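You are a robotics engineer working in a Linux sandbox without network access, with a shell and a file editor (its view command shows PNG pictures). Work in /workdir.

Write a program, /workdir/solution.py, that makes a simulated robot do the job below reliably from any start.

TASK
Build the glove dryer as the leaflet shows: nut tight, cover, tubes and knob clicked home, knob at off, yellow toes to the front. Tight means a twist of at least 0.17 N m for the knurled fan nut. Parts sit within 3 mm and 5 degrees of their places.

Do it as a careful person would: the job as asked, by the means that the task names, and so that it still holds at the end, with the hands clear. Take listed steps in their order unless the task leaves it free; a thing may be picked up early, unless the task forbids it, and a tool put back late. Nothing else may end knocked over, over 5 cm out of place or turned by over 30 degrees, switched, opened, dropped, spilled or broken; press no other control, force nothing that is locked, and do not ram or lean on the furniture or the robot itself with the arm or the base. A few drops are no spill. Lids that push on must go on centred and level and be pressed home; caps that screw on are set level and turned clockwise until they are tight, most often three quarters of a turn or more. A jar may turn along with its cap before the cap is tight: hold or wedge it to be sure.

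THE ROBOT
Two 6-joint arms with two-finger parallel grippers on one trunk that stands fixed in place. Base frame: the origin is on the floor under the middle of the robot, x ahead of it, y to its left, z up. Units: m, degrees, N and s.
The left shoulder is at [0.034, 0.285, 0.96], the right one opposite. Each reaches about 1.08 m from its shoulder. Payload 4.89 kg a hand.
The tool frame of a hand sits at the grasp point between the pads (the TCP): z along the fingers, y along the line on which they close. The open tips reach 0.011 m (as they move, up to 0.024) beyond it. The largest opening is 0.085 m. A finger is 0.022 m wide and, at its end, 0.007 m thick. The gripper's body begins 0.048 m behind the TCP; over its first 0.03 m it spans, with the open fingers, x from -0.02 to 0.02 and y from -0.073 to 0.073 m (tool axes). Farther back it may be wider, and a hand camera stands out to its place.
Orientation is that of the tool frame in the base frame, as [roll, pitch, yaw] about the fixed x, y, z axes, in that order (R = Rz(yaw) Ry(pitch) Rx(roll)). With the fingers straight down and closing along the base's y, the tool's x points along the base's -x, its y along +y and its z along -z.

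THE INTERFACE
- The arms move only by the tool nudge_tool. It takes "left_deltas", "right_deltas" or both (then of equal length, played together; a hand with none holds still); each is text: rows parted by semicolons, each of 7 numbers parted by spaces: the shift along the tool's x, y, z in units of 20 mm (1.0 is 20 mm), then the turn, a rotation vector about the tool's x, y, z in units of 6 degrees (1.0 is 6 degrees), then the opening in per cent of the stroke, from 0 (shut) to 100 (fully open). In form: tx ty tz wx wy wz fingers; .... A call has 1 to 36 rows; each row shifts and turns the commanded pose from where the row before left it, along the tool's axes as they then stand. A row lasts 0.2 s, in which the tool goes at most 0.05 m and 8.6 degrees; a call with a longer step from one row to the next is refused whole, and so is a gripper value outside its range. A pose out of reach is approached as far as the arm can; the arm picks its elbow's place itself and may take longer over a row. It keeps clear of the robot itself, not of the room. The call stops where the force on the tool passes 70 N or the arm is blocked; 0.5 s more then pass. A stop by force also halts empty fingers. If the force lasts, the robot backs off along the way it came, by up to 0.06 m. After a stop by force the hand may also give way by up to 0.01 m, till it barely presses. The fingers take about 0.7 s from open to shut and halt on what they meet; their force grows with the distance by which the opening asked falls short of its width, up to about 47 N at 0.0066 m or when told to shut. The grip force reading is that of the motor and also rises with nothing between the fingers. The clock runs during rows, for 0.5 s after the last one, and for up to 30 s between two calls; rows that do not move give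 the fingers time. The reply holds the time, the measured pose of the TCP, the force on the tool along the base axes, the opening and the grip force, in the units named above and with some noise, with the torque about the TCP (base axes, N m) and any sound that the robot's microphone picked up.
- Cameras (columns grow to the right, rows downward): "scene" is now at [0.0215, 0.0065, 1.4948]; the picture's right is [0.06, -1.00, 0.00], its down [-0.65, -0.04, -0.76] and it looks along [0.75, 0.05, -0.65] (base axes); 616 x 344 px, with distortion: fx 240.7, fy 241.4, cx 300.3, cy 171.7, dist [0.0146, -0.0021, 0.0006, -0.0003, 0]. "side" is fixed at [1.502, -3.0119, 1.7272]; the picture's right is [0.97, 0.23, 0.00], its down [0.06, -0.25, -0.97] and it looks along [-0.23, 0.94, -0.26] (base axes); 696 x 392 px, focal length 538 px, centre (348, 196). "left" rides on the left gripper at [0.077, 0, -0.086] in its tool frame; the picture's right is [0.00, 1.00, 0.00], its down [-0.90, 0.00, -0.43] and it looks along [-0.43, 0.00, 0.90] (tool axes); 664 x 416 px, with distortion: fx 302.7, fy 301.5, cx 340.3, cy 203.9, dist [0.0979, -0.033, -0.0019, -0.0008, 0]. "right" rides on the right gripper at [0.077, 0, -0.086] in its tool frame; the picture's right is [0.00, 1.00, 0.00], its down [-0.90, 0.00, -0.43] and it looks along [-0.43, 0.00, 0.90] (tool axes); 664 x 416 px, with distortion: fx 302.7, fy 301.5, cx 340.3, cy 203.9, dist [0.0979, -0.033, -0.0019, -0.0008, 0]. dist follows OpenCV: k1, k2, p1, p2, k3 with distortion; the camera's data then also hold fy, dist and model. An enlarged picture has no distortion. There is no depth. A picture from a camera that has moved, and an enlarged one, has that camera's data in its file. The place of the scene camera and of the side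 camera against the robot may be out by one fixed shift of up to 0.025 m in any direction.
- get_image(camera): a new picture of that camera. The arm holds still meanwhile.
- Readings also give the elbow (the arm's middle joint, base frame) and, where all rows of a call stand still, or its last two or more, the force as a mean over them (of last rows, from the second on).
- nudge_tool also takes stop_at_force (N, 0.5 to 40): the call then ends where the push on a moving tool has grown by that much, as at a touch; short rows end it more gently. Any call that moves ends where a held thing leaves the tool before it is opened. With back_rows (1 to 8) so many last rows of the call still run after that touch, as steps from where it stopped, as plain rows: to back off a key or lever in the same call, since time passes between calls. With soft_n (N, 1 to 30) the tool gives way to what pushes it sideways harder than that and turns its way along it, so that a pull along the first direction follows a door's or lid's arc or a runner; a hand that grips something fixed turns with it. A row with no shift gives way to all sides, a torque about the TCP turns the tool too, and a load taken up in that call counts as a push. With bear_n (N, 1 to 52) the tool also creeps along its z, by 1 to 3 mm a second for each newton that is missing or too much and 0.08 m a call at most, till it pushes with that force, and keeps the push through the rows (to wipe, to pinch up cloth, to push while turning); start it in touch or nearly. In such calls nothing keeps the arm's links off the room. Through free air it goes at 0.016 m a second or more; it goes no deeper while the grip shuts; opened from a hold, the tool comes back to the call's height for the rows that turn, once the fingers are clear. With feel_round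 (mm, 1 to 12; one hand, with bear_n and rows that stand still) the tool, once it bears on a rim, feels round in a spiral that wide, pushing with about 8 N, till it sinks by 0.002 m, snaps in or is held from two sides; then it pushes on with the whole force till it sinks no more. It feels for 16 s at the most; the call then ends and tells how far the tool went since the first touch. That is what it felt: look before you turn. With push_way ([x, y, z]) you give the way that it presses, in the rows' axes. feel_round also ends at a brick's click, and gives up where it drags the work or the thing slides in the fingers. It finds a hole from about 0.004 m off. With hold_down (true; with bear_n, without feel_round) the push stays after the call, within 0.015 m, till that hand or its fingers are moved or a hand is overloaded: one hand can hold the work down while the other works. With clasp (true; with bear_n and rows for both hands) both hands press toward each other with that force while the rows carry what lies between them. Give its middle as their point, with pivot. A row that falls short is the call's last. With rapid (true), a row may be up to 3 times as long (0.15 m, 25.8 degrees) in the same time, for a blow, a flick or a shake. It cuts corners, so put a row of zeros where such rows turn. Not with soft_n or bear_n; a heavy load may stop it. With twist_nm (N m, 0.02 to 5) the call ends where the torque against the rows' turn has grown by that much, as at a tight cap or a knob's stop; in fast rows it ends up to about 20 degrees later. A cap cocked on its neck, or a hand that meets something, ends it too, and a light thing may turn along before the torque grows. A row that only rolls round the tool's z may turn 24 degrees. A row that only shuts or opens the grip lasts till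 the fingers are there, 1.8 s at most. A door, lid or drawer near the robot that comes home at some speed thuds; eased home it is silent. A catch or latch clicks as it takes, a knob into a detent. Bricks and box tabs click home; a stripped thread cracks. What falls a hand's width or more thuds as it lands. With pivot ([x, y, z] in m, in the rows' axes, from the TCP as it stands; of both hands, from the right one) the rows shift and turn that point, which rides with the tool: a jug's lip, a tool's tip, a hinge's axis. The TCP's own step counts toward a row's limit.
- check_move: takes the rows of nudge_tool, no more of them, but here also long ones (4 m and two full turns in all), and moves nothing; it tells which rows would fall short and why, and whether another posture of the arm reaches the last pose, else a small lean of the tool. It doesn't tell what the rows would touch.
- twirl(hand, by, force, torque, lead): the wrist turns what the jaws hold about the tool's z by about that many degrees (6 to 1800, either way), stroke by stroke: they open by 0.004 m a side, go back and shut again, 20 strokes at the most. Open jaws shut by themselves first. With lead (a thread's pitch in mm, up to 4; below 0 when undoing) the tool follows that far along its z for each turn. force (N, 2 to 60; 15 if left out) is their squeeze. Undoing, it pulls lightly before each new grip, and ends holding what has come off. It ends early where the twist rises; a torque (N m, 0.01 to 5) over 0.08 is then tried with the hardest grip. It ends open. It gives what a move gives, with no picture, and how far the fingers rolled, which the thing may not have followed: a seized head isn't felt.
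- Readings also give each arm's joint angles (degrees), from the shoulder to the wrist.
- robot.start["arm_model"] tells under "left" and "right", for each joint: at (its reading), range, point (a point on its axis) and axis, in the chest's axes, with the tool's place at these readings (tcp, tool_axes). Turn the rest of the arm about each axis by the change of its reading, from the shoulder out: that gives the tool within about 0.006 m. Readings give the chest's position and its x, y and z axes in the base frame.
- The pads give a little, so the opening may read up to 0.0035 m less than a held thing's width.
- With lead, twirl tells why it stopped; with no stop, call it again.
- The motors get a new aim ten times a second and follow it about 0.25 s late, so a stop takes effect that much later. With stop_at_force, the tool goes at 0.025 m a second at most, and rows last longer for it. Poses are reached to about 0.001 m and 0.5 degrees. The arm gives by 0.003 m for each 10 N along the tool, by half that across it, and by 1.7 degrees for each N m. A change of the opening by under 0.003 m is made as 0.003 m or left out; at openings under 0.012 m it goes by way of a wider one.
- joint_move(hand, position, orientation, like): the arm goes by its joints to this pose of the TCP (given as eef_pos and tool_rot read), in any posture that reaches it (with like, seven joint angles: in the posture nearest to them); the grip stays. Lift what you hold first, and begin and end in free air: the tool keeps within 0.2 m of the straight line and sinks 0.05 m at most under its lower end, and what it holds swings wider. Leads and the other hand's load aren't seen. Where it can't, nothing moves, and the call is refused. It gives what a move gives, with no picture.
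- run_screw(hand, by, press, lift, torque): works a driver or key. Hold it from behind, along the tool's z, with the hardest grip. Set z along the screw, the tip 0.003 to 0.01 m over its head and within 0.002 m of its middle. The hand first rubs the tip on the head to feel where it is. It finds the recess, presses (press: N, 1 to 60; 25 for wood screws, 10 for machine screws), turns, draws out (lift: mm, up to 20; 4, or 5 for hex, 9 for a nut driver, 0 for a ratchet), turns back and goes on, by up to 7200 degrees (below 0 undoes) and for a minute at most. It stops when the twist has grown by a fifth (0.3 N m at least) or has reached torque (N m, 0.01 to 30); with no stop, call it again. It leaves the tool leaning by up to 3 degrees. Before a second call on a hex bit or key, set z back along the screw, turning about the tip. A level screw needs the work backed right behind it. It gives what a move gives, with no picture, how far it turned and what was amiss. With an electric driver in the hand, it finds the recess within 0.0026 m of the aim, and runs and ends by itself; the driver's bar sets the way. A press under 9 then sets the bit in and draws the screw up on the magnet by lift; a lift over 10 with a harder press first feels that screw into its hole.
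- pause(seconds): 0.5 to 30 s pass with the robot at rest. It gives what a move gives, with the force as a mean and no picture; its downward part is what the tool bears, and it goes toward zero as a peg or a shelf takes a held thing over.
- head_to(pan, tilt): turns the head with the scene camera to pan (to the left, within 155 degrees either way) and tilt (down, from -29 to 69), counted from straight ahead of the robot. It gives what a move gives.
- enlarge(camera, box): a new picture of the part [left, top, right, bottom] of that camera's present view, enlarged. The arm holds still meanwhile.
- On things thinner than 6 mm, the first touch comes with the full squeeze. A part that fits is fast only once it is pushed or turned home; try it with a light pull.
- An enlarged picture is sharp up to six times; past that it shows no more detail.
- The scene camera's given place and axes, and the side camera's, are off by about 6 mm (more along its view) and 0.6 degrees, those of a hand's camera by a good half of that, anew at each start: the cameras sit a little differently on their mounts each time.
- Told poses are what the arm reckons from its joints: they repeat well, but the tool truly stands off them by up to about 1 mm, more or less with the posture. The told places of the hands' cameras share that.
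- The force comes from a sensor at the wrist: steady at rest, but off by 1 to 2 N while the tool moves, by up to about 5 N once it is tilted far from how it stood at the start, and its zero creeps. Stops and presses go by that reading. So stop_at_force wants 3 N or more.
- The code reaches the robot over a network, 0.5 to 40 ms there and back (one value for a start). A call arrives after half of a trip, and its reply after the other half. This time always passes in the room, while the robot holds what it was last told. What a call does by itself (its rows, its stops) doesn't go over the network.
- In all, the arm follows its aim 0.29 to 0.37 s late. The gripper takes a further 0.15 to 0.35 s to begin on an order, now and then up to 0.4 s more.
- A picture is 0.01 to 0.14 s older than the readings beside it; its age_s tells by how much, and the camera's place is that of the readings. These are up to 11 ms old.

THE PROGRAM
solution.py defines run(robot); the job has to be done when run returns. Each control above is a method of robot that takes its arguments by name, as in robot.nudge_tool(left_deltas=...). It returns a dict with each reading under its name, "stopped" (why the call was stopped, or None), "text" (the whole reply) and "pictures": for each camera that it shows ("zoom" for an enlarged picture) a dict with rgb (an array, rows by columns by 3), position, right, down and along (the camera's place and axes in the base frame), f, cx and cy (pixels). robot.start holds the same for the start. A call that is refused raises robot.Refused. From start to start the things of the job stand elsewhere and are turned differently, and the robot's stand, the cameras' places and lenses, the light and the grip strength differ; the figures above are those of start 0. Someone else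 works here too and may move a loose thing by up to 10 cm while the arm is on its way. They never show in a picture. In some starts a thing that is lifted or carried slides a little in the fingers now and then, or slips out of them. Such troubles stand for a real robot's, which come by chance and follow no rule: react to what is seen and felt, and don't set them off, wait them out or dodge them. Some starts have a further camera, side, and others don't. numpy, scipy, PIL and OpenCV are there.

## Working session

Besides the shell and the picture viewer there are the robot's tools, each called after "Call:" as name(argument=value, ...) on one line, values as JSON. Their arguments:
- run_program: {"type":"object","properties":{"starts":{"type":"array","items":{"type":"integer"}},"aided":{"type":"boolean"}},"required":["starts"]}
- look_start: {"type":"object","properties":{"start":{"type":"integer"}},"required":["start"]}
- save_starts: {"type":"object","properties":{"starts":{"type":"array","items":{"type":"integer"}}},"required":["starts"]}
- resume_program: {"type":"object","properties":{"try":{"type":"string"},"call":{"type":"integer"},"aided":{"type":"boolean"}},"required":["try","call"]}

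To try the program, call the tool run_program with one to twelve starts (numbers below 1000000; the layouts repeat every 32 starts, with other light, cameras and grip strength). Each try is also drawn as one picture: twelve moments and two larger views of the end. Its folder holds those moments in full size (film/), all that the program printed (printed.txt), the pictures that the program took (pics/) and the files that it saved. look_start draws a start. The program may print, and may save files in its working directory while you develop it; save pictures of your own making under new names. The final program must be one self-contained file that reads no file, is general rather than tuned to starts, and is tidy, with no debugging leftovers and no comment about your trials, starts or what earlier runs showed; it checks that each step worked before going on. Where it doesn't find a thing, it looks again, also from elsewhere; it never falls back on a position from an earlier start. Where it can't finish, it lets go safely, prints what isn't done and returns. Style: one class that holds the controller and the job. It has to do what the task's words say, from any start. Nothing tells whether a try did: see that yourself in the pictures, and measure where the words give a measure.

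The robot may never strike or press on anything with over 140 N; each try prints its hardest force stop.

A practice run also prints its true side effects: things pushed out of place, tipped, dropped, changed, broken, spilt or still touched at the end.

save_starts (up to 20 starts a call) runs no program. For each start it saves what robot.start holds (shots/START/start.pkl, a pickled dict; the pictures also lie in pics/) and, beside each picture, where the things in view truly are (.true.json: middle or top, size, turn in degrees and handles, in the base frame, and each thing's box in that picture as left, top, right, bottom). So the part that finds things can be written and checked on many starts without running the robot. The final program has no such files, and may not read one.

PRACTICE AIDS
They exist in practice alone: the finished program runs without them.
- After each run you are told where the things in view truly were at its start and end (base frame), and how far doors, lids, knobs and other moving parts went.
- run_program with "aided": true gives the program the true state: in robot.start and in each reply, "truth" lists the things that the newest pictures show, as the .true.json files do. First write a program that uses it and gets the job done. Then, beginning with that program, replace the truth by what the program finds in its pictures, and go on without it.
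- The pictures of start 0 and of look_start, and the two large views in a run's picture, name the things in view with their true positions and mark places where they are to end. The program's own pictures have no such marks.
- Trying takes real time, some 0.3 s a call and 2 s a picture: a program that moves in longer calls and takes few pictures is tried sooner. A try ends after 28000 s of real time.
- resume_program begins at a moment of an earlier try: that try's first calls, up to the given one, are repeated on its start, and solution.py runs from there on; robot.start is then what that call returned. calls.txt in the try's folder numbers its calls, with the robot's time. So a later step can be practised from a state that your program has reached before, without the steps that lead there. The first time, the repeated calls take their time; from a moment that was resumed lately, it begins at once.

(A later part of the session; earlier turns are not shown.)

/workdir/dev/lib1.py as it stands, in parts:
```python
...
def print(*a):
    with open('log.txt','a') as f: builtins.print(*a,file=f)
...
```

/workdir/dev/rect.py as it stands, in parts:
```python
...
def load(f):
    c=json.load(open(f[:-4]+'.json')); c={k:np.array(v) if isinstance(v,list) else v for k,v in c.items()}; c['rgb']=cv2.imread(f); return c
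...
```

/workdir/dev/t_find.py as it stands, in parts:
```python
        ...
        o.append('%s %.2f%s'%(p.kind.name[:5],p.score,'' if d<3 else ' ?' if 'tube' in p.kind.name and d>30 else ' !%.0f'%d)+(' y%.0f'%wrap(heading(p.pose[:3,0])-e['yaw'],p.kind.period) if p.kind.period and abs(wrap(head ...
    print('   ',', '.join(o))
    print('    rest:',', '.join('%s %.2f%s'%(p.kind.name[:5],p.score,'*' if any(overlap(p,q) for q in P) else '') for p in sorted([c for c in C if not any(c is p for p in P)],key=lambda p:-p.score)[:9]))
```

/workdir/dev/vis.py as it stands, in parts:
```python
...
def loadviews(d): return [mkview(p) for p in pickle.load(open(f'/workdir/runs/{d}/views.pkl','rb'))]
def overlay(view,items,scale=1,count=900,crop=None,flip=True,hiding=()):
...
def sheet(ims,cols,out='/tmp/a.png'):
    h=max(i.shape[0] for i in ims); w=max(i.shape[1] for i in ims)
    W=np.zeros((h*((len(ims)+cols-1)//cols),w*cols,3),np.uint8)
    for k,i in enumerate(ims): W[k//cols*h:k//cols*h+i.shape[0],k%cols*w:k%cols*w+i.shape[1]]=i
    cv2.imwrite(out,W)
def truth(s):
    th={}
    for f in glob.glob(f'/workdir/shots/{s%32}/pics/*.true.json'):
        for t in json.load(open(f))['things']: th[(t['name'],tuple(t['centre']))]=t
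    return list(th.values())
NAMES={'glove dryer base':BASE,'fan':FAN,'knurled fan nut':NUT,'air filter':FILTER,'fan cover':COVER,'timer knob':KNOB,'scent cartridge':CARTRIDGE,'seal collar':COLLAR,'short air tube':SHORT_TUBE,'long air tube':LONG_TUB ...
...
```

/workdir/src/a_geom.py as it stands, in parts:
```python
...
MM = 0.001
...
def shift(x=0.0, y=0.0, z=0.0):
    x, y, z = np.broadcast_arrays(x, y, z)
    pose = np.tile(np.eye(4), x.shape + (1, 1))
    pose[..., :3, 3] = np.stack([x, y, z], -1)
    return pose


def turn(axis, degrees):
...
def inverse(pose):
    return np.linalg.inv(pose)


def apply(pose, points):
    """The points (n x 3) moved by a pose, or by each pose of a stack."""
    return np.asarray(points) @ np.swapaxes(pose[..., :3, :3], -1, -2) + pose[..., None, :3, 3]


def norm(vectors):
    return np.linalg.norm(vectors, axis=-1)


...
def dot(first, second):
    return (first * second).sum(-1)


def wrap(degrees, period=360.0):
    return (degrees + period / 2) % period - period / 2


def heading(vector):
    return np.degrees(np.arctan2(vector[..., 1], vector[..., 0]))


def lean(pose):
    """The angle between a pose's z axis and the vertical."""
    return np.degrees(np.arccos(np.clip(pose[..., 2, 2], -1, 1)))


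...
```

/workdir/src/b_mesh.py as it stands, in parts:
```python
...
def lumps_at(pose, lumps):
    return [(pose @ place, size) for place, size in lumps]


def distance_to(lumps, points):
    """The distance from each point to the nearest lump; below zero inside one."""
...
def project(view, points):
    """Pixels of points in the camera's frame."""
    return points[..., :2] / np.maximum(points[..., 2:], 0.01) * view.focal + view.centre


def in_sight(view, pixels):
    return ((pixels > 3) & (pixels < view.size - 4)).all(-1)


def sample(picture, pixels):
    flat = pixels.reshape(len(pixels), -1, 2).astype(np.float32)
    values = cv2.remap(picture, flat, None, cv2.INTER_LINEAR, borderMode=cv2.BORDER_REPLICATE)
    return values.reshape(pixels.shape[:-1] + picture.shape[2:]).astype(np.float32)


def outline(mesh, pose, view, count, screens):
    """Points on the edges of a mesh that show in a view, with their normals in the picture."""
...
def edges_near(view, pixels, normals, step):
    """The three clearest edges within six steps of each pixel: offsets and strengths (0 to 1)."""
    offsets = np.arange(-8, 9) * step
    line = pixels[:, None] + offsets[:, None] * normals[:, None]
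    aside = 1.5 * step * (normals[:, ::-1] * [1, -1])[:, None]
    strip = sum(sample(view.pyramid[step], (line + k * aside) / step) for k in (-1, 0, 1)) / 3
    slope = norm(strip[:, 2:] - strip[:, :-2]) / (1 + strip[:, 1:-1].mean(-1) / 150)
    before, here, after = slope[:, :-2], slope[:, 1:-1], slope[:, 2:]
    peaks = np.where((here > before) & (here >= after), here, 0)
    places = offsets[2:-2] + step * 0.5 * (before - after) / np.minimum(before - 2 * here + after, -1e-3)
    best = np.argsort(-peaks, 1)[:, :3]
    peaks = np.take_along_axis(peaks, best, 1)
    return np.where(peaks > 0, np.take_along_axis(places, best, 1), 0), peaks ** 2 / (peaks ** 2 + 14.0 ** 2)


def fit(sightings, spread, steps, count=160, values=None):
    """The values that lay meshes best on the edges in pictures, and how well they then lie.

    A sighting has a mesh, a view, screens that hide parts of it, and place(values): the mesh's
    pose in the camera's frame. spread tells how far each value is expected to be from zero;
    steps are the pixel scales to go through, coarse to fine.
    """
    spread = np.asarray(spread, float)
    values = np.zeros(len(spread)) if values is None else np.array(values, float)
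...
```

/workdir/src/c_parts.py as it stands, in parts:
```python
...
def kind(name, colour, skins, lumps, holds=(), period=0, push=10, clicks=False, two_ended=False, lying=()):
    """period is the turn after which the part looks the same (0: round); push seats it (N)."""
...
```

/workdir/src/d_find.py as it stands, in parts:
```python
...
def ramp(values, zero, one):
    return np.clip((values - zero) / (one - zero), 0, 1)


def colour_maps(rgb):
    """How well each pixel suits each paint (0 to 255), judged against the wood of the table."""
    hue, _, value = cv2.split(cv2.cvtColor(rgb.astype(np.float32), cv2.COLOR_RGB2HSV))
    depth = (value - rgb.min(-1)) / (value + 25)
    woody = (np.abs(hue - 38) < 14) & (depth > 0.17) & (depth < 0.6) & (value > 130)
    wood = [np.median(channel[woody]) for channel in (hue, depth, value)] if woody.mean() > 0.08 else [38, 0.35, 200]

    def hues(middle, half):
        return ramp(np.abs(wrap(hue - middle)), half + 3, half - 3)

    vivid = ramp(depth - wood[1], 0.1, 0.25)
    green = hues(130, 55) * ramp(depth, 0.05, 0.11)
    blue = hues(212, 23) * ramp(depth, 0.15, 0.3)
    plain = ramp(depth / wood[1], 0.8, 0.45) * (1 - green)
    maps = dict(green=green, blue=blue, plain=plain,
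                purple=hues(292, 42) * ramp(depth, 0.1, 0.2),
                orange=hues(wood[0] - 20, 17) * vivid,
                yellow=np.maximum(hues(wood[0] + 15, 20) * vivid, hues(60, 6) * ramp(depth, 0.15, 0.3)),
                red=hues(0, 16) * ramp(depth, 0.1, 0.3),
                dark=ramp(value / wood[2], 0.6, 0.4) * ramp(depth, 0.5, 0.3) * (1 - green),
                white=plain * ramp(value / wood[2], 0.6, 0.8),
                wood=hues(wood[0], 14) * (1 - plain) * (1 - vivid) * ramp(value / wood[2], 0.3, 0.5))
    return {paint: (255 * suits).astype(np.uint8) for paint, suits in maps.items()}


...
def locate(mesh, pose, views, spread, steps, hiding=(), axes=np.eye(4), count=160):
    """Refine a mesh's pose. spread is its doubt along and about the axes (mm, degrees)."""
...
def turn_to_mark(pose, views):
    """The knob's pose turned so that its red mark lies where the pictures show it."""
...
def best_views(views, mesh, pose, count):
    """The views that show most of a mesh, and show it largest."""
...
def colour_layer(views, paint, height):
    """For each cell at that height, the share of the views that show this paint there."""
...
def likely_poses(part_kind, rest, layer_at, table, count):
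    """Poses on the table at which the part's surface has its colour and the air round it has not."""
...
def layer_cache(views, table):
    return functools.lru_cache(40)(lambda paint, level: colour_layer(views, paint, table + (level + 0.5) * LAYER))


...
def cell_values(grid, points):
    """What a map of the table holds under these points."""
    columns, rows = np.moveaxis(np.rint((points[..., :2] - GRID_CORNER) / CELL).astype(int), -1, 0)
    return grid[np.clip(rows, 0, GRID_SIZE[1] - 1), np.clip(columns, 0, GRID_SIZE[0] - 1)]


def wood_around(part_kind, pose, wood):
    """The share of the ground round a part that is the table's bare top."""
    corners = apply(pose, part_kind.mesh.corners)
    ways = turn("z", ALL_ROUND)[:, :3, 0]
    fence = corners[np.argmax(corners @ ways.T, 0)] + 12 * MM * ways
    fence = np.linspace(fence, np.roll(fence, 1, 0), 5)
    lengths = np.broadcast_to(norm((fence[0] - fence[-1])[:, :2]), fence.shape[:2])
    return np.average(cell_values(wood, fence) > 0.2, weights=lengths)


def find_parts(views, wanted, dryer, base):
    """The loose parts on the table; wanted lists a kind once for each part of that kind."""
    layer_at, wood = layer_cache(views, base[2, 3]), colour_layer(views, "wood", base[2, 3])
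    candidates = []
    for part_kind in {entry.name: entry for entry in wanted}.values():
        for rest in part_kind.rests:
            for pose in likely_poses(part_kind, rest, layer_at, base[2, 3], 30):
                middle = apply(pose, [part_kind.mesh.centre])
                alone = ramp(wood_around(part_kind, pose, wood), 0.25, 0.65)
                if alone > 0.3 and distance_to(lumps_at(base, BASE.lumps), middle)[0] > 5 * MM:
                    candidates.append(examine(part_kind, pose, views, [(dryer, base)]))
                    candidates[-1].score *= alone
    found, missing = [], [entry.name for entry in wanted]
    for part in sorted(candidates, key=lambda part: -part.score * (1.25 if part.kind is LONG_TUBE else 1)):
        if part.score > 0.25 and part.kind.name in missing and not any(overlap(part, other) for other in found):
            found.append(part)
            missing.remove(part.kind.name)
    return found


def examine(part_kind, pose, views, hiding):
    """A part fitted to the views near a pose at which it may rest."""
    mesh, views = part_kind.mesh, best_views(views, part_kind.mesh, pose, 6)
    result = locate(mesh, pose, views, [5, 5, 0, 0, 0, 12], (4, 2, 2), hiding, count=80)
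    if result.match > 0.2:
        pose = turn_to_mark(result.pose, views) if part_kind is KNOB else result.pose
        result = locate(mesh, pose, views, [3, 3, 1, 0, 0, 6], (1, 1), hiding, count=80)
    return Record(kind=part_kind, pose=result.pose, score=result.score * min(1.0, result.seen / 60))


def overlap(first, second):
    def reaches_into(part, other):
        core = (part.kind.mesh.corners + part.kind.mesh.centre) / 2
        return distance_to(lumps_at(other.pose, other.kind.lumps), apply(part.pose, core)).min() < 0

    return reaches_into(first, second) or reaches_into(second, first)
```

View /tmp/a.png

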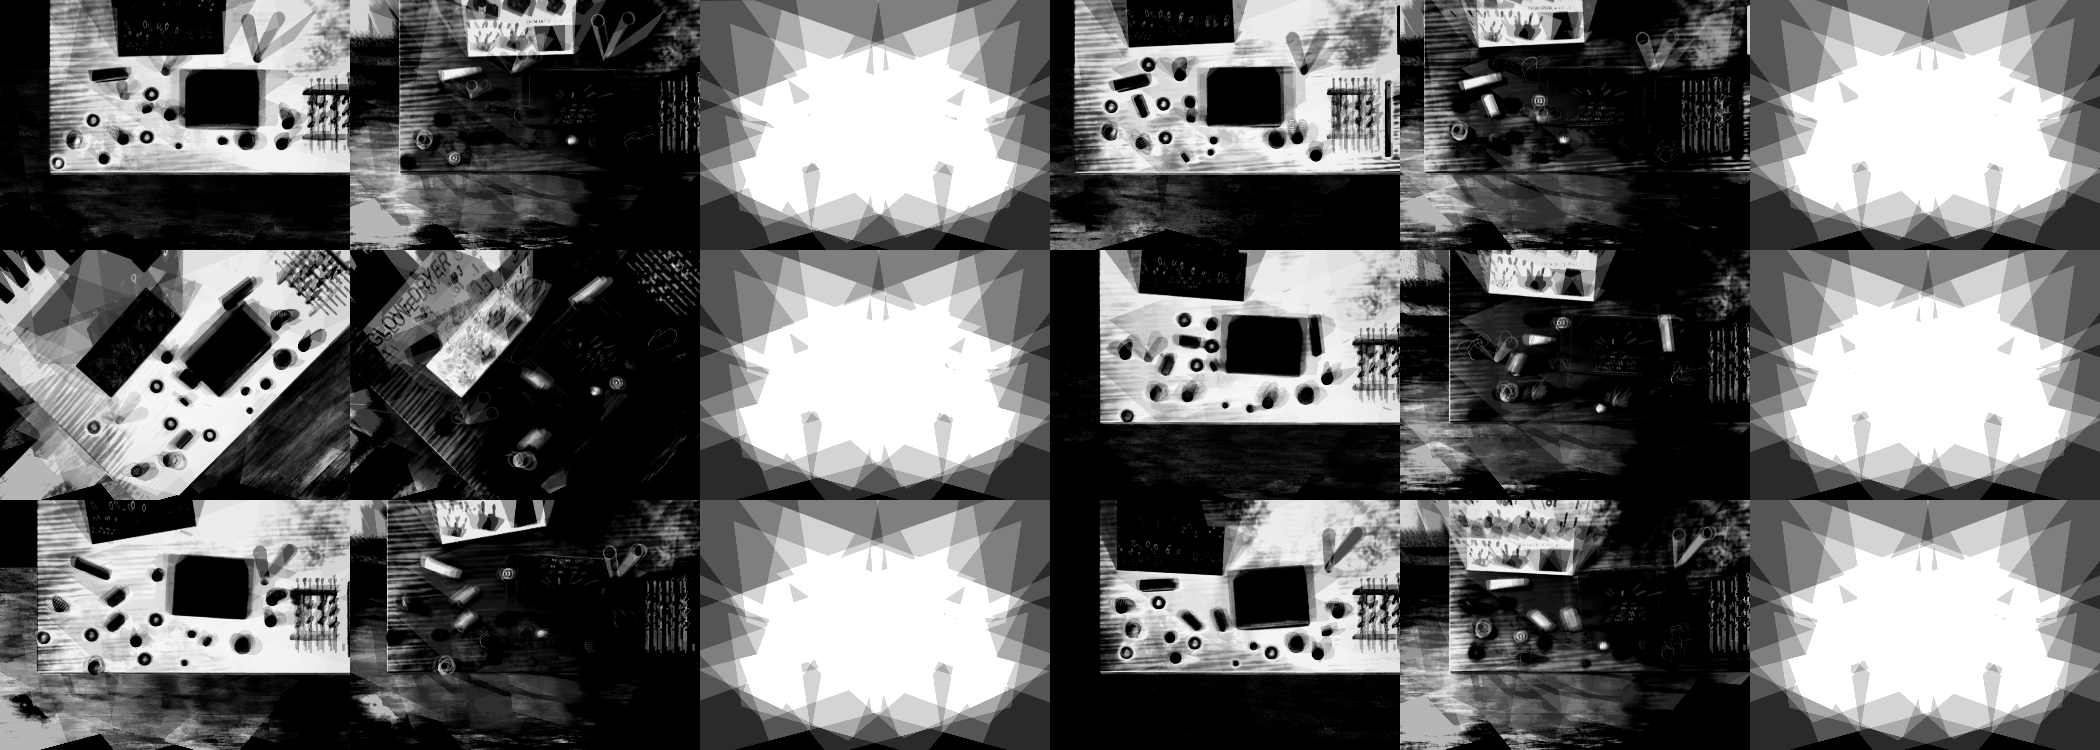

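```bash
cd /workdir; cat > /tmp/v.py <<'E'
exec(open('/workdir/dev/vis.py').read())
ims=[]
for s in (128,130,132,135,142,147):
    V=loadviews('012_start%d'%s); SV=[v for v in V if v.tag=='survey']
    B,M,P=pickle.load(open('/workdir/dev/scene%d.pkl'%s,'rb'))
    for v in V: v.pose=v.told@M[v.hand]
    la=layer_cache(SV,B[2,3]); wood=colour_layer(SV,'wood',B[2,3])
    for t in truth(s):
        k=NAMES[t['name']]
        if k is BASE or t['tilt']>5: continue
        T=shift(*t['centre'][:2],B[2,3])@turn('z',t['yaw'])@shift(0,.015*(k is BOOT))
        if min([norm((p-T)[:2,3]) for n,p in P if n==k.name]+[9])<.004: continue
        r=examine(k,T,SV,[]); L=likely_poses(k,k.rests[0],la,B[2,3],30); c=[norm((p-T)[:2,3]) for p in L]
        vs=best_views(SV,k.mesh,T,6); q=locate(k.mesh,r.pose,vs,[1,1,1,0,0,0],(1,))
        print(s,k.name,T[:2,3],len(vs),'score %.2f sup %.2f match %.2f'%(r.score,q.support,q.match),((r.pose-T)[:3,3]*1e3).round(1),np.argmin(c),round(min(c)*1e3),'yaw',wrap(heading(L[np.argmin(c)][:3,0])-t['yaw']),'wood',wood_around(k,T,wood))
        row=[]
        for v in vs[:6]:
            row.append(overlay(v,[(k.mesh,r.pose)],1,40,(130,130))); rgb=v.rgb; v.rgb=cv2.cvtColor(cv2.resize(v.colours[k.colour],tuple(v.size)),cv2.COLOR_GRAY2RGB); row.append(overlay(v,[(k.mesh,r.pose)],1,40,(130,130))); v.rgb=rgb
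        ims.append(np.hstack(row))
sheet(ims,1)
E
python3 /tmp/v.py
```

```text
128 collar [0.646 0.467] 6 score 0.40 sup 0.56 match 0.59 [-0.4  0.   0.7] 3 4 yaw 117.0 wood 0.9188825090756094
128 collar [0.815 0.326] 6 score 0.60 sup 0.67 match 0.86 [-0.5  0.1  0.5] 2 4 yaw 125.0 wood 1.0
130 boot nozzle [ 0.998 -0.408] 5 score 0.56 sup 0.79 match 0.65 [0.9 1.5 1. ] 1 4 yaw -75.00000000000003 wood 0.8116204316505532
132 boot nozzle [0.9376 0.3447] 6 score 0.61 sup 0.73 match 0.75 [-0.   0.4  1.4] 0 2 yaw 92.0 wood 0.8827596783561414
132 collar [0.669 0.346] 6 score 0.28 sup 0.36 match 0.67 [-0.7 -9.1  0. ] 1 2 yaw -82.0 wood 1.0
135 boot nozzle [0.8981 0.4276] 6 score 0.58 sup 0.72 match 0.72 [-1.6  0.7  2. ] 1 2 yaw -143.00000000000003 wood 0.9419700563901685
142 boot nozzle [0.8704 0.4597] 6 score 0.55 sup 0.76 match 0.61 [-1.   0.9  1.5] 1 13 yaw -21.0 wood 0.9674416812971988
147 collar [0.686 0.393] 6 score 0.24 sup 0.36 match 0.51 [-0.3 -8.   0. ] 2 2 yaw 79.0 wood 0.9905604691762557
```

View /tmp/a.png

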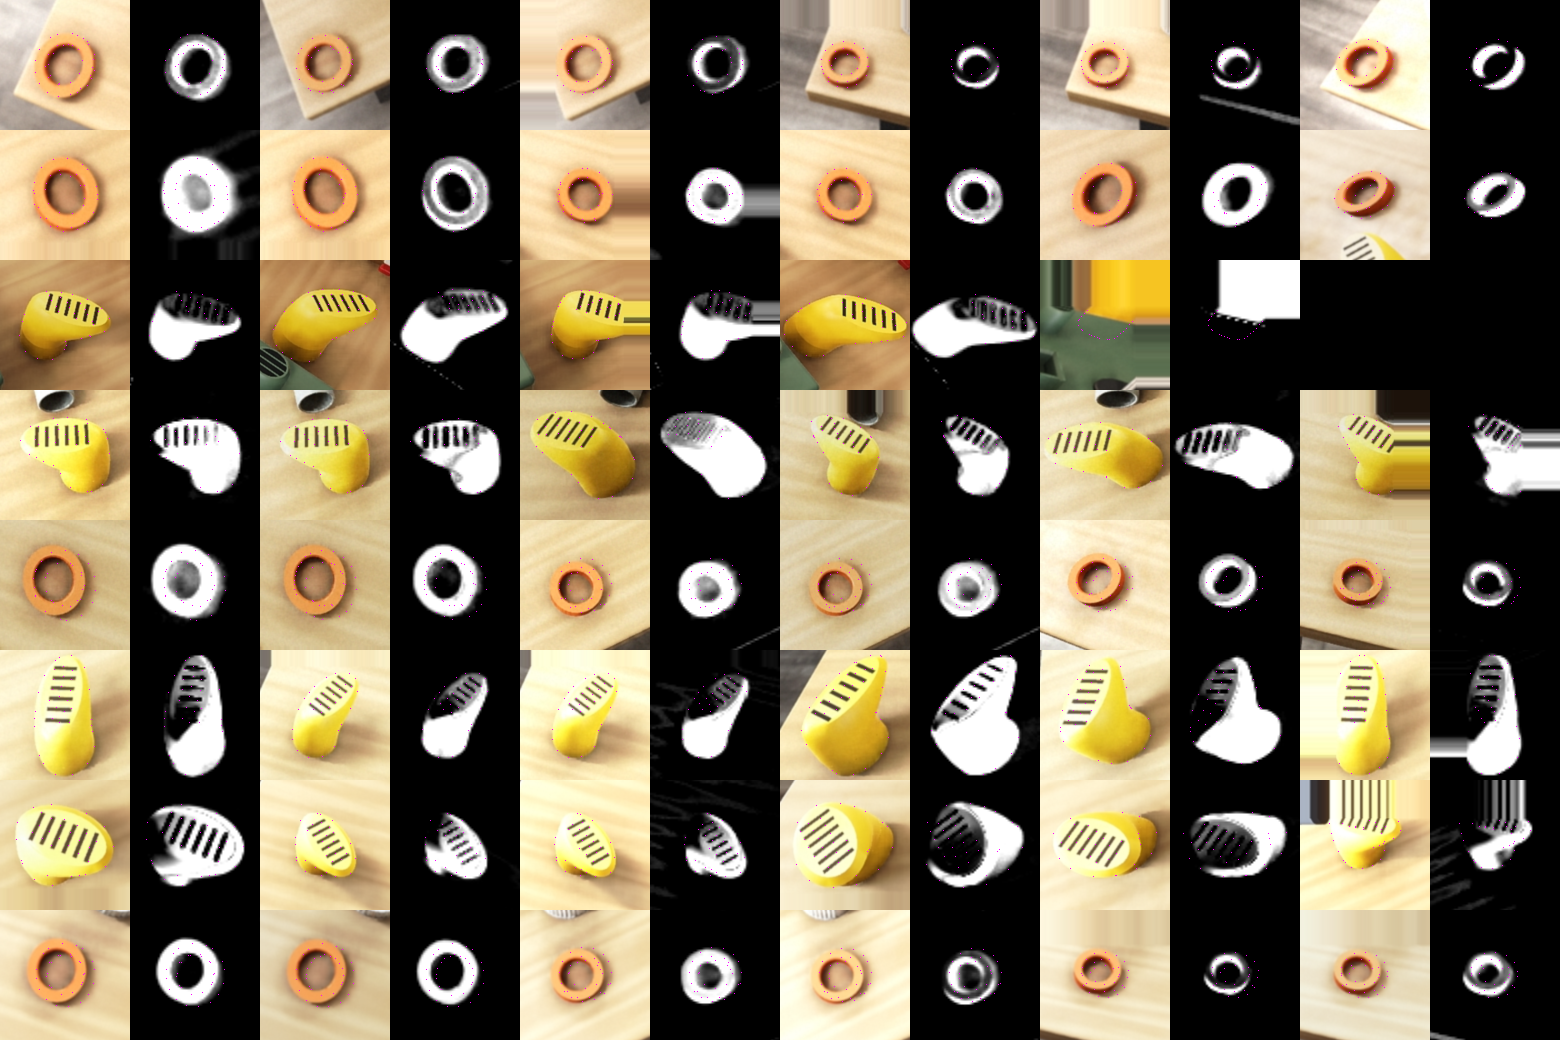

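```bash
cd /workdir; python3 - <<'E'
s=open('src/b_mesh.py').read()
i=s.index('def fit(')
s=s[:i]+'''def settle(slopes, offsets, strengths, so_far, step):
    """The change of the values (in spreads) that brings the outline's points onto edges near them."""
    def votes(changes, width):
        misses = offsets - (changes @ slopes.T)[..., None]
        return strengths * np.exp(-0.5 * (misses / (width * step)) ** 2)

    def merit(changes, width):
        return votes(changes, width).max(-1).sum(-1) - 0.5 * norm(changes + so_far) ** 2

    def descend(change, widths):
        for width in widths:
            weights = votes(change, width)
            weights /= (weights.sum(1, keepdims=True) + 0.25) * (2 * width * step) ** 2
            firmness = (slopes.T * weights.sum(1)) @ slopes + np.eye(len(change))
            change = np.linalg.solve(firmness, slopes.T @ (weights * offsets).sum(1) - so_far)
        return change

    guesses = np.random.default_rng(0).normal(size=(60, len(so_far))) * np.linspace(0, 1.2, 60)[:, None]
    changes = np.stack([descend(0 * so_far, (3.5, 3.0, 2.5, 2.0, 1.6, 1.3, 1.0, 0.8, 0.8)),
                        descend(guesses[np.argmax(merit(guesses, 1.0))], (1.3, 1.0, 1.0, 0.8, 0.8))])
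    change = changes[np.argmax(merit(changes, 0.8))]
    return change, votes(change, 1.2).max(-1).mean()


def fit(sightings, spread, steps, count):
    """The values that lay meshes best on the edges in pictures, and how well they then lie.

    A sighting has a mesh, a view, screens that hide parts of it, and place(values): the mesh's
    pose in the camera's frame. spread tells how far each value is expected to be from zero;
    steps are the pixel scales to go through, coarse to fine.
    """
    spread = np.asarray(spread, float)
    values, support, seen = np.zeros(len(spread)), 0.0, 0
    for step in steps:
        measures = []
        for sighting in sightings:
            view, pose = sighting.view, sighting.place(values)
            points, normals = outline(sighting.mesh, pose, view, count, sighting.screens)
            if len(points) > 3:
                pixels = project(view, apply(pose, points))
                nudged = np.stack([sighting.place(values + nudge) for nudge in np.diag(spread * 1e-3)])
                slopes = dot(project(view, apply(nudged, points)) - pixels, normals).T * 1e3
                measures.append((slopes, *edges_near(view, pixels, normals, step)))
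        if not measures:
            return Record(values=values, support=0.0, seen=0)
        slopes, offsets, strengths = map(np.concatenate, zip(*measures))
        change, support = settle(slopes, offsets, strengths, values / spread, step)
        values, seen = values + change * spread, len(slopes)
    return Record(values=values, support=support, seen=seen)
'''
s=s.replace("The three clearest","The four clearest").replace("1)[:, :3]\n    peaks","1)[:, :4]\n    peaks")
open('src/b_mesh.py','w').write(s)
s=open('src/d_find.py').read()
s=s.replace('''    result = locate(mesh, pose, views, [5, 5, 0, 0, 0, 12], (4, 2, 2), hiding, count=80)
''','''    if part_kind is BOOT and lean(pose) < 10:
        pose = max((locate(mesh, start, views[:3], [6, 6, 0, 0, 0, 12], (4, 2), hiding, count=60)
                    for start in pose @ turn("z", np.arange(0, 360, 30))), key=lambda result: result.score).pose
    result = locate(mesh, pose, views, [4, 4, 0, 0, 0, 8], (2, 2), hiding, count=80)
''')
s=s.replace("hues(60, 6) * ramp(depth, 0.15, 0.3))","hues(wood[0] + 22, 12) * ramp(depth, 0.12, 0.25))")
s=s.replace("orange=hues(wood[0] - 20, 17) * vivid","orange=hues(wood[0] - 19, 18) * vivid")
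open('src/d_find.py','w').write(s)
s=open('dev/t_find.py').read()
s=s.replace("    print('   ',', '.join(o))","    print('   ',', '.join([x for x in o if '!' in x or ' y' in x]+o[-3:]))").replace("not any(c is p for p in P)]","not any(overlap(c,p) for p in P)]").replace("[:9]","[:4]")
open('dev/t_find.py','w').write(s)
E
python3 dev/t_find.py 128 129 130 132 133 & python3 dev/t_find.py 135 142 146 147 157 > /tmp/o2; wait; cat /tmp/o2
```

```text
128 base [-0.  -0.2 -1.3] -0.2 n 18 cands 117 t 1.2 0.4 9.4
    cartr 0.45, short 0.45 ?, colla 0.40
    rest: short 0.33, long  0.30, short 0.29, long  0.26
129 base [-0.4  0.7 -0. ] -0.1 n 18 cands 128 t 1.2 0.4 9.6
    colla 0.55, cartr 0.55, fan n 0.45
    rest: short 0.33, long  0.32, long  0.21, long  0.21
130 base [1.8 0.4 1.2] -0.1 n 18 cands 147 t 1.2 0.4 10.6
    cartr 0.49, colla 0.48, long  0.30 ?
    rest: short 0.52, filte 0.29, filte 0.29, fan n 0.28
132 base [-0.3  0.8 -0.5] 0.0 n 18 cands 127 t 1.3 0.4 10.2
    knob 0.52 y-4, long  0.37 !19, knob 0.52 y-4, long  0.37 !19, fan n 0.44
    rest: short 0.32, fan n 0.27, fan n 0.25, short 0.23
133 base [-0.2  0.2  0.3] 0.3 n 18 cands 140 t 1.3 0.5 11.2
    cartr 0.58, short 0.56 ?, fan n 0.49
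    rest: short 0.35, long  0.34, short 0.33, long  0.22
135 base [-0.6  1.2 -0.3] 0.2 n 18 cands 134 t 1.2 0.4 9.9
    glove 0.60, colla 0.56, fan n 0.56
    rest: long  0.29, short 0.24, short 0.21, long  0.20
142 base [-0.7 -0.2 -0.2] 0.4 n 18 cands 128 t 1.2 0.5 10.0
    cartr 0.58, long  0.44 ?, fan n 0.53
    rest: long  0.39, short 0.38, long  0.36, fan n 0.35
146 base [ 0.1  0.9 -1.3] -0.1 n 18 cands 126 t 1.3 0.5 10.2
    short 0.59 ?, cover 0.59, fan n 0.51
    rest: fan n 0.33, short 0.25, long  0.23, short 0.23
147 base [-0.5  0.2 -0.2] 0.6 n 18 cands 112 t 1.3 0.5 9.9
    glove 0.59, cartr 0.57, fan n 0.52
    rest: long  0.30, fan n 0.25, long  0.23, long  0.21
157 base [-0.6  0.4  0.4] 0.1 n 18 cands 113 t 1.3 0.5 9.8
    cover 0.56, colla 0.52, fan n 0.46
    rest: short 0.25, fan n 0.24, short 0.21, fan 0.20
```

```bash
cd /workdir; python3 - <<'E'
s=open('src/d_find.py').read()
i=s.index('def wood_around'); j=s.index('def find_parts')
s=s[:i]+'''def fence(points, margin):
    """Evenly spaced points on a line that runs round these flat points at that distance."""
    ways = turn("z", np.arange(0, 361, 15))[:, :2, 0]
    posts = points[np.argmax(points @ ways.T, 0)] + margin * ways
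    along = np.r_[0, np.cumsum(norm(np.diff(posts, axis=0)))]
    return np.stack([np.interp(np.linspace(0, along[-1], 60), along, posts[:, k]) for k in (0, 1)], -1)


def stands_out(part_kind, pose, views):
    """The share of what lies just outside a part's outline that has another colour than the part."""
    alike = [1.0]
    for view in views:
        pixels = fence(project(view, apply(inverse(view.pose) @ pose, part_kind.mesh.corners)), 5)
        alike.extend(sample(view.colours[part_kind.colour], pixels / 2)[in_sight(view, pixels)] / 255)
    return 1 - np.mean(alike)


'''+s[j:]
s=s.replace('''                alone = ramp(wood_around(part_kind, pose, wood), 0.25, 0.65)
                if alone > 0.3 and distance_to(lumps_at(base, BASE.lumps), middle)[0] > 5 * MM:
                    candidates.append(examine(part_kind, pose, views, [(dryer, base)]))
                    candidates[-1].score *= alone
''','''                ground = cell_values(wood, fence(apply(pose, part_kind.mesh.corners)[:, :2], 12 * MM))
                if np.mean(ground > 0.2) > 0.4 and distance_to(lumps_at(base, BASE.lumps), middle)[0] > 5 * MM:
                    candidates.append(examine(part_kind, pose, views, [(dryer, base)]))
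''')
i=s.index('def examine'); j=s.index('def overlap')
s=s[:i]+'''def examine(part_kind, pose, views, hiding):
    """A part fitted to the views near a pose at which it may rest."""
    mesh, views = part_kind.mesh, best_views(views, part_kind.mesh, pose, 6)
    starts = [pose]
    if part_kind is BOOT and lean(pose) < 10:
        starts = pose @ turn("z", np.arange(0, 360, 30))
    elif part_kind.mesh.centre[2] > 35 * MM and lean(pose) > 45 and stands_out(part_kind, pose, views) > 0.5:
        starts = pose @ shift(0, 0, np.arange(-24, 25, 12) * MM)
    result = max((locate(mesh, start, views, [4, 4, 1, 0, 0, 8], (2, 2), hiding, count=80) for start in starts),
                 key=lambda result: result.score * stands_out(part_kind, result.pose, views))
    if result.match > 0.2:
        pose = turn_to_mark(result.pose, views) if part_kind is KNOB else result.pose
        result = locate(mesh, pose, views, [3, 3, 1, 0, 0, 6], (1, 1), hiding, count=80)
    certainty = min(1.0, result.seen / 60) * ramp(stands_out(part_kind, result.pose, views), 0.2, 0.9)
    return Record(kind=part_kind, pose=result.pose, score=result.score * certainty)


'''+s[j:]
s=s.replace("(1.25 if part.kind is LONG_TUBE else 1)","(1.15 if part.kind is LONG_TUBE else 1)")
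open('src/d_find.py','w').write(s)
s=open('dev/t_find.py').read()
s=s.replace("'%s %.2f%s'%(p.kind.name[:5],p.score,'*' if any(overlap(p,q) for q in P) else '')","'%s %.2f (%.2f %.2f)'%(p.kind.name[:5],p.score,*p.pose[:2,3])")
s+='''    print('    tubes:',', '.join('%s %.2f%s'%(p.kind.name[:5],p.score,''.join('/%.2f'%c.score for c in sorted([c for c in C if c is not p and 'tube' in c.kind.name and overlap(c,p) and c.kind is not p.kind],key=lambda c:-c.score)[:1])) for p in P if 'tube' in p.kind.name))
'''
open('dev/t_find.py','w').write(s)
E
python3 dev/t_find.py 128 129 130 132 133 & python3 dev/t_find.py 135 142 146 147 157 > /tmp/o2; wait; cat /tmp/o2
```

```text
128 base [-0.  -0.2 -1.3] -0.2 n 18 cands 112 t 1.3 0.4 12.2
    cartr 0.45, colla 0.40, short 0.34 ?
    rest: long  0.22 (1.08 -0.18), long  0.21 (1.09 -0.20), short 0.21 (1.08 -0.18), long  0.19 (0.83 -0.71)
    tubes: long  0.56/0.26, long  0.48/0.32, short 0.49/0.22, short 0.34/0.24
129 base [-0.4  0.7 -0. ] -0.1 n 18 cands 121 t 1.3 0.5 12.9
    colla 0.56, cartr 0.55, fan n 0.45
    rest: long  0.25 (1.14 -0.04), long  0.25 (1.13 0.04), long  0.21 (1.13 0.09), short 0.20 (1.13 0.10)
    tubes: long  0.64/0.45, short 0.69/0.32, short 0.64/0.22, long  0.54/0.25
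130 base [1.8 0.4 1.2] -0.1 n 18 cands 141 t 1.3 0.4 12.5
    cartr 0.49, long  0.42, colla 0.47
    rest: filte 0.26 (1.16 -0.55), filte 0.25 (1.12 -0.59), knob 0.21 (1.22 -0.59), glove 0.20 (1.11 0.66)
    tubes: long  0.60/0.53, short 0.68/0.39, short 0.52/0.20, long  0.42/0.21
132 base [-0.3  0.8 -0.5] 0.0 n 18 cands 120 t 1.3 0.4 13.1
    cartr 0.54, knob 0.52, fan n 0.43
    rest: long  0.26 (1.13 -0.13), long  0.25 (1.14 -0.05), short 0.24 (1.13 -0.13), short 0.23 (1.15 0.01)
    tubes: long  0.62/0.49, long  0.55/0.20, short 0.62/0.32, short 0.60/0.38
133 base [-0.2  0.2  0.3] 0.3 n 18 cands 136 t 1.3 0.4 14.5
    long  0.50, short 0.56 ?, fan n 0.49
    rest: short 0.25 (1.10 -0.08), long  0.24 (1.11 0.05), long  0.22 (1.10 -0.09), long  0.22 (1.11 -0.00)
    tubes: long  0.75/0.62, short 0.63/0.32, long  0.50/0.21, short 0.56/0.29
135 base [-0.6  1.2 -0.3] 0.2 n 18 cands 131 t 1.3 0.4 12.8
    glove 0.59, colla 0.56, fan n 0.56
    rest: long  0.23 (1.10 -0.08), short 0.22 (1.10 -0.08), long  0.20 (1.12 0.00), long  0.20 (1.12 -0.00)
    tubes: long  0.64/0.30, short 0.69/0.44, short 0.67/0.31, long  0.56/0.32
142 base [-0.7 -0.2 -0.2] 0.4 n 18 cands 124 t 1.3 0.4 12.6
    cartr 0.58, fan n 0.54, long  0.46 ?
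    rest: long  0.39 (1.21 -0.07), long  0.31 (1.19 -0.07), long  0.31 (1.20 -0.09), short 0.30 (1.19 -0.07)
    tubes: long  0.67/0.50, short 0.63/0.30, short 0.60/0.29, long  0.46/0.19
146 base [ 0.1  0.9 -1.3] -0.1 n 18 cands 125 t 1.3 0.4 12.7
    cover 0.58, long  0.48 ?, fan n 0.51
    rest: long  0.23 (1.14 0.03), long  0.23 (1.14 -0.00), short 0.22 (1.14 0.02), long  0.21 (1.12 0.11)
    tubes: long  0.59/0.42, short 0.66/0.39, short 0.59/0.37, long  0.48/0.20
147 base [-0.5  0.2 -0.2] 0.6 n 18 cands 109 t 1.3 0.4 12.8
    glove 0.59, cartr 0.57, fan n 0.53
    rest: long  0.23 (1.01 0.14), long  0.22 (1.01 0.08), long  0.22 (1.01 0.00), short 0.20 (1.01 0.14)
    tubes: short 0.73/0.42, long  0.62/0.46, short 0.68/0.38, long  0.54/0.21
157 base [-0.6  0.4  0.4] 0.1 n 18 cands 111 t 1.3 0.5 12.3
    colla 0.56, colla 0.52, fan n 0.47
    rest: long  0.25 (1.08 0.01), long  0.23 (1.08 0.08), short 0.22 (1.07 -0.06), short 0.21 (1.08 0.08)
    tubes: long  0.69/0.53, long  0.69/0.61, short 0.71/0.44, short 0.64/0.34
```

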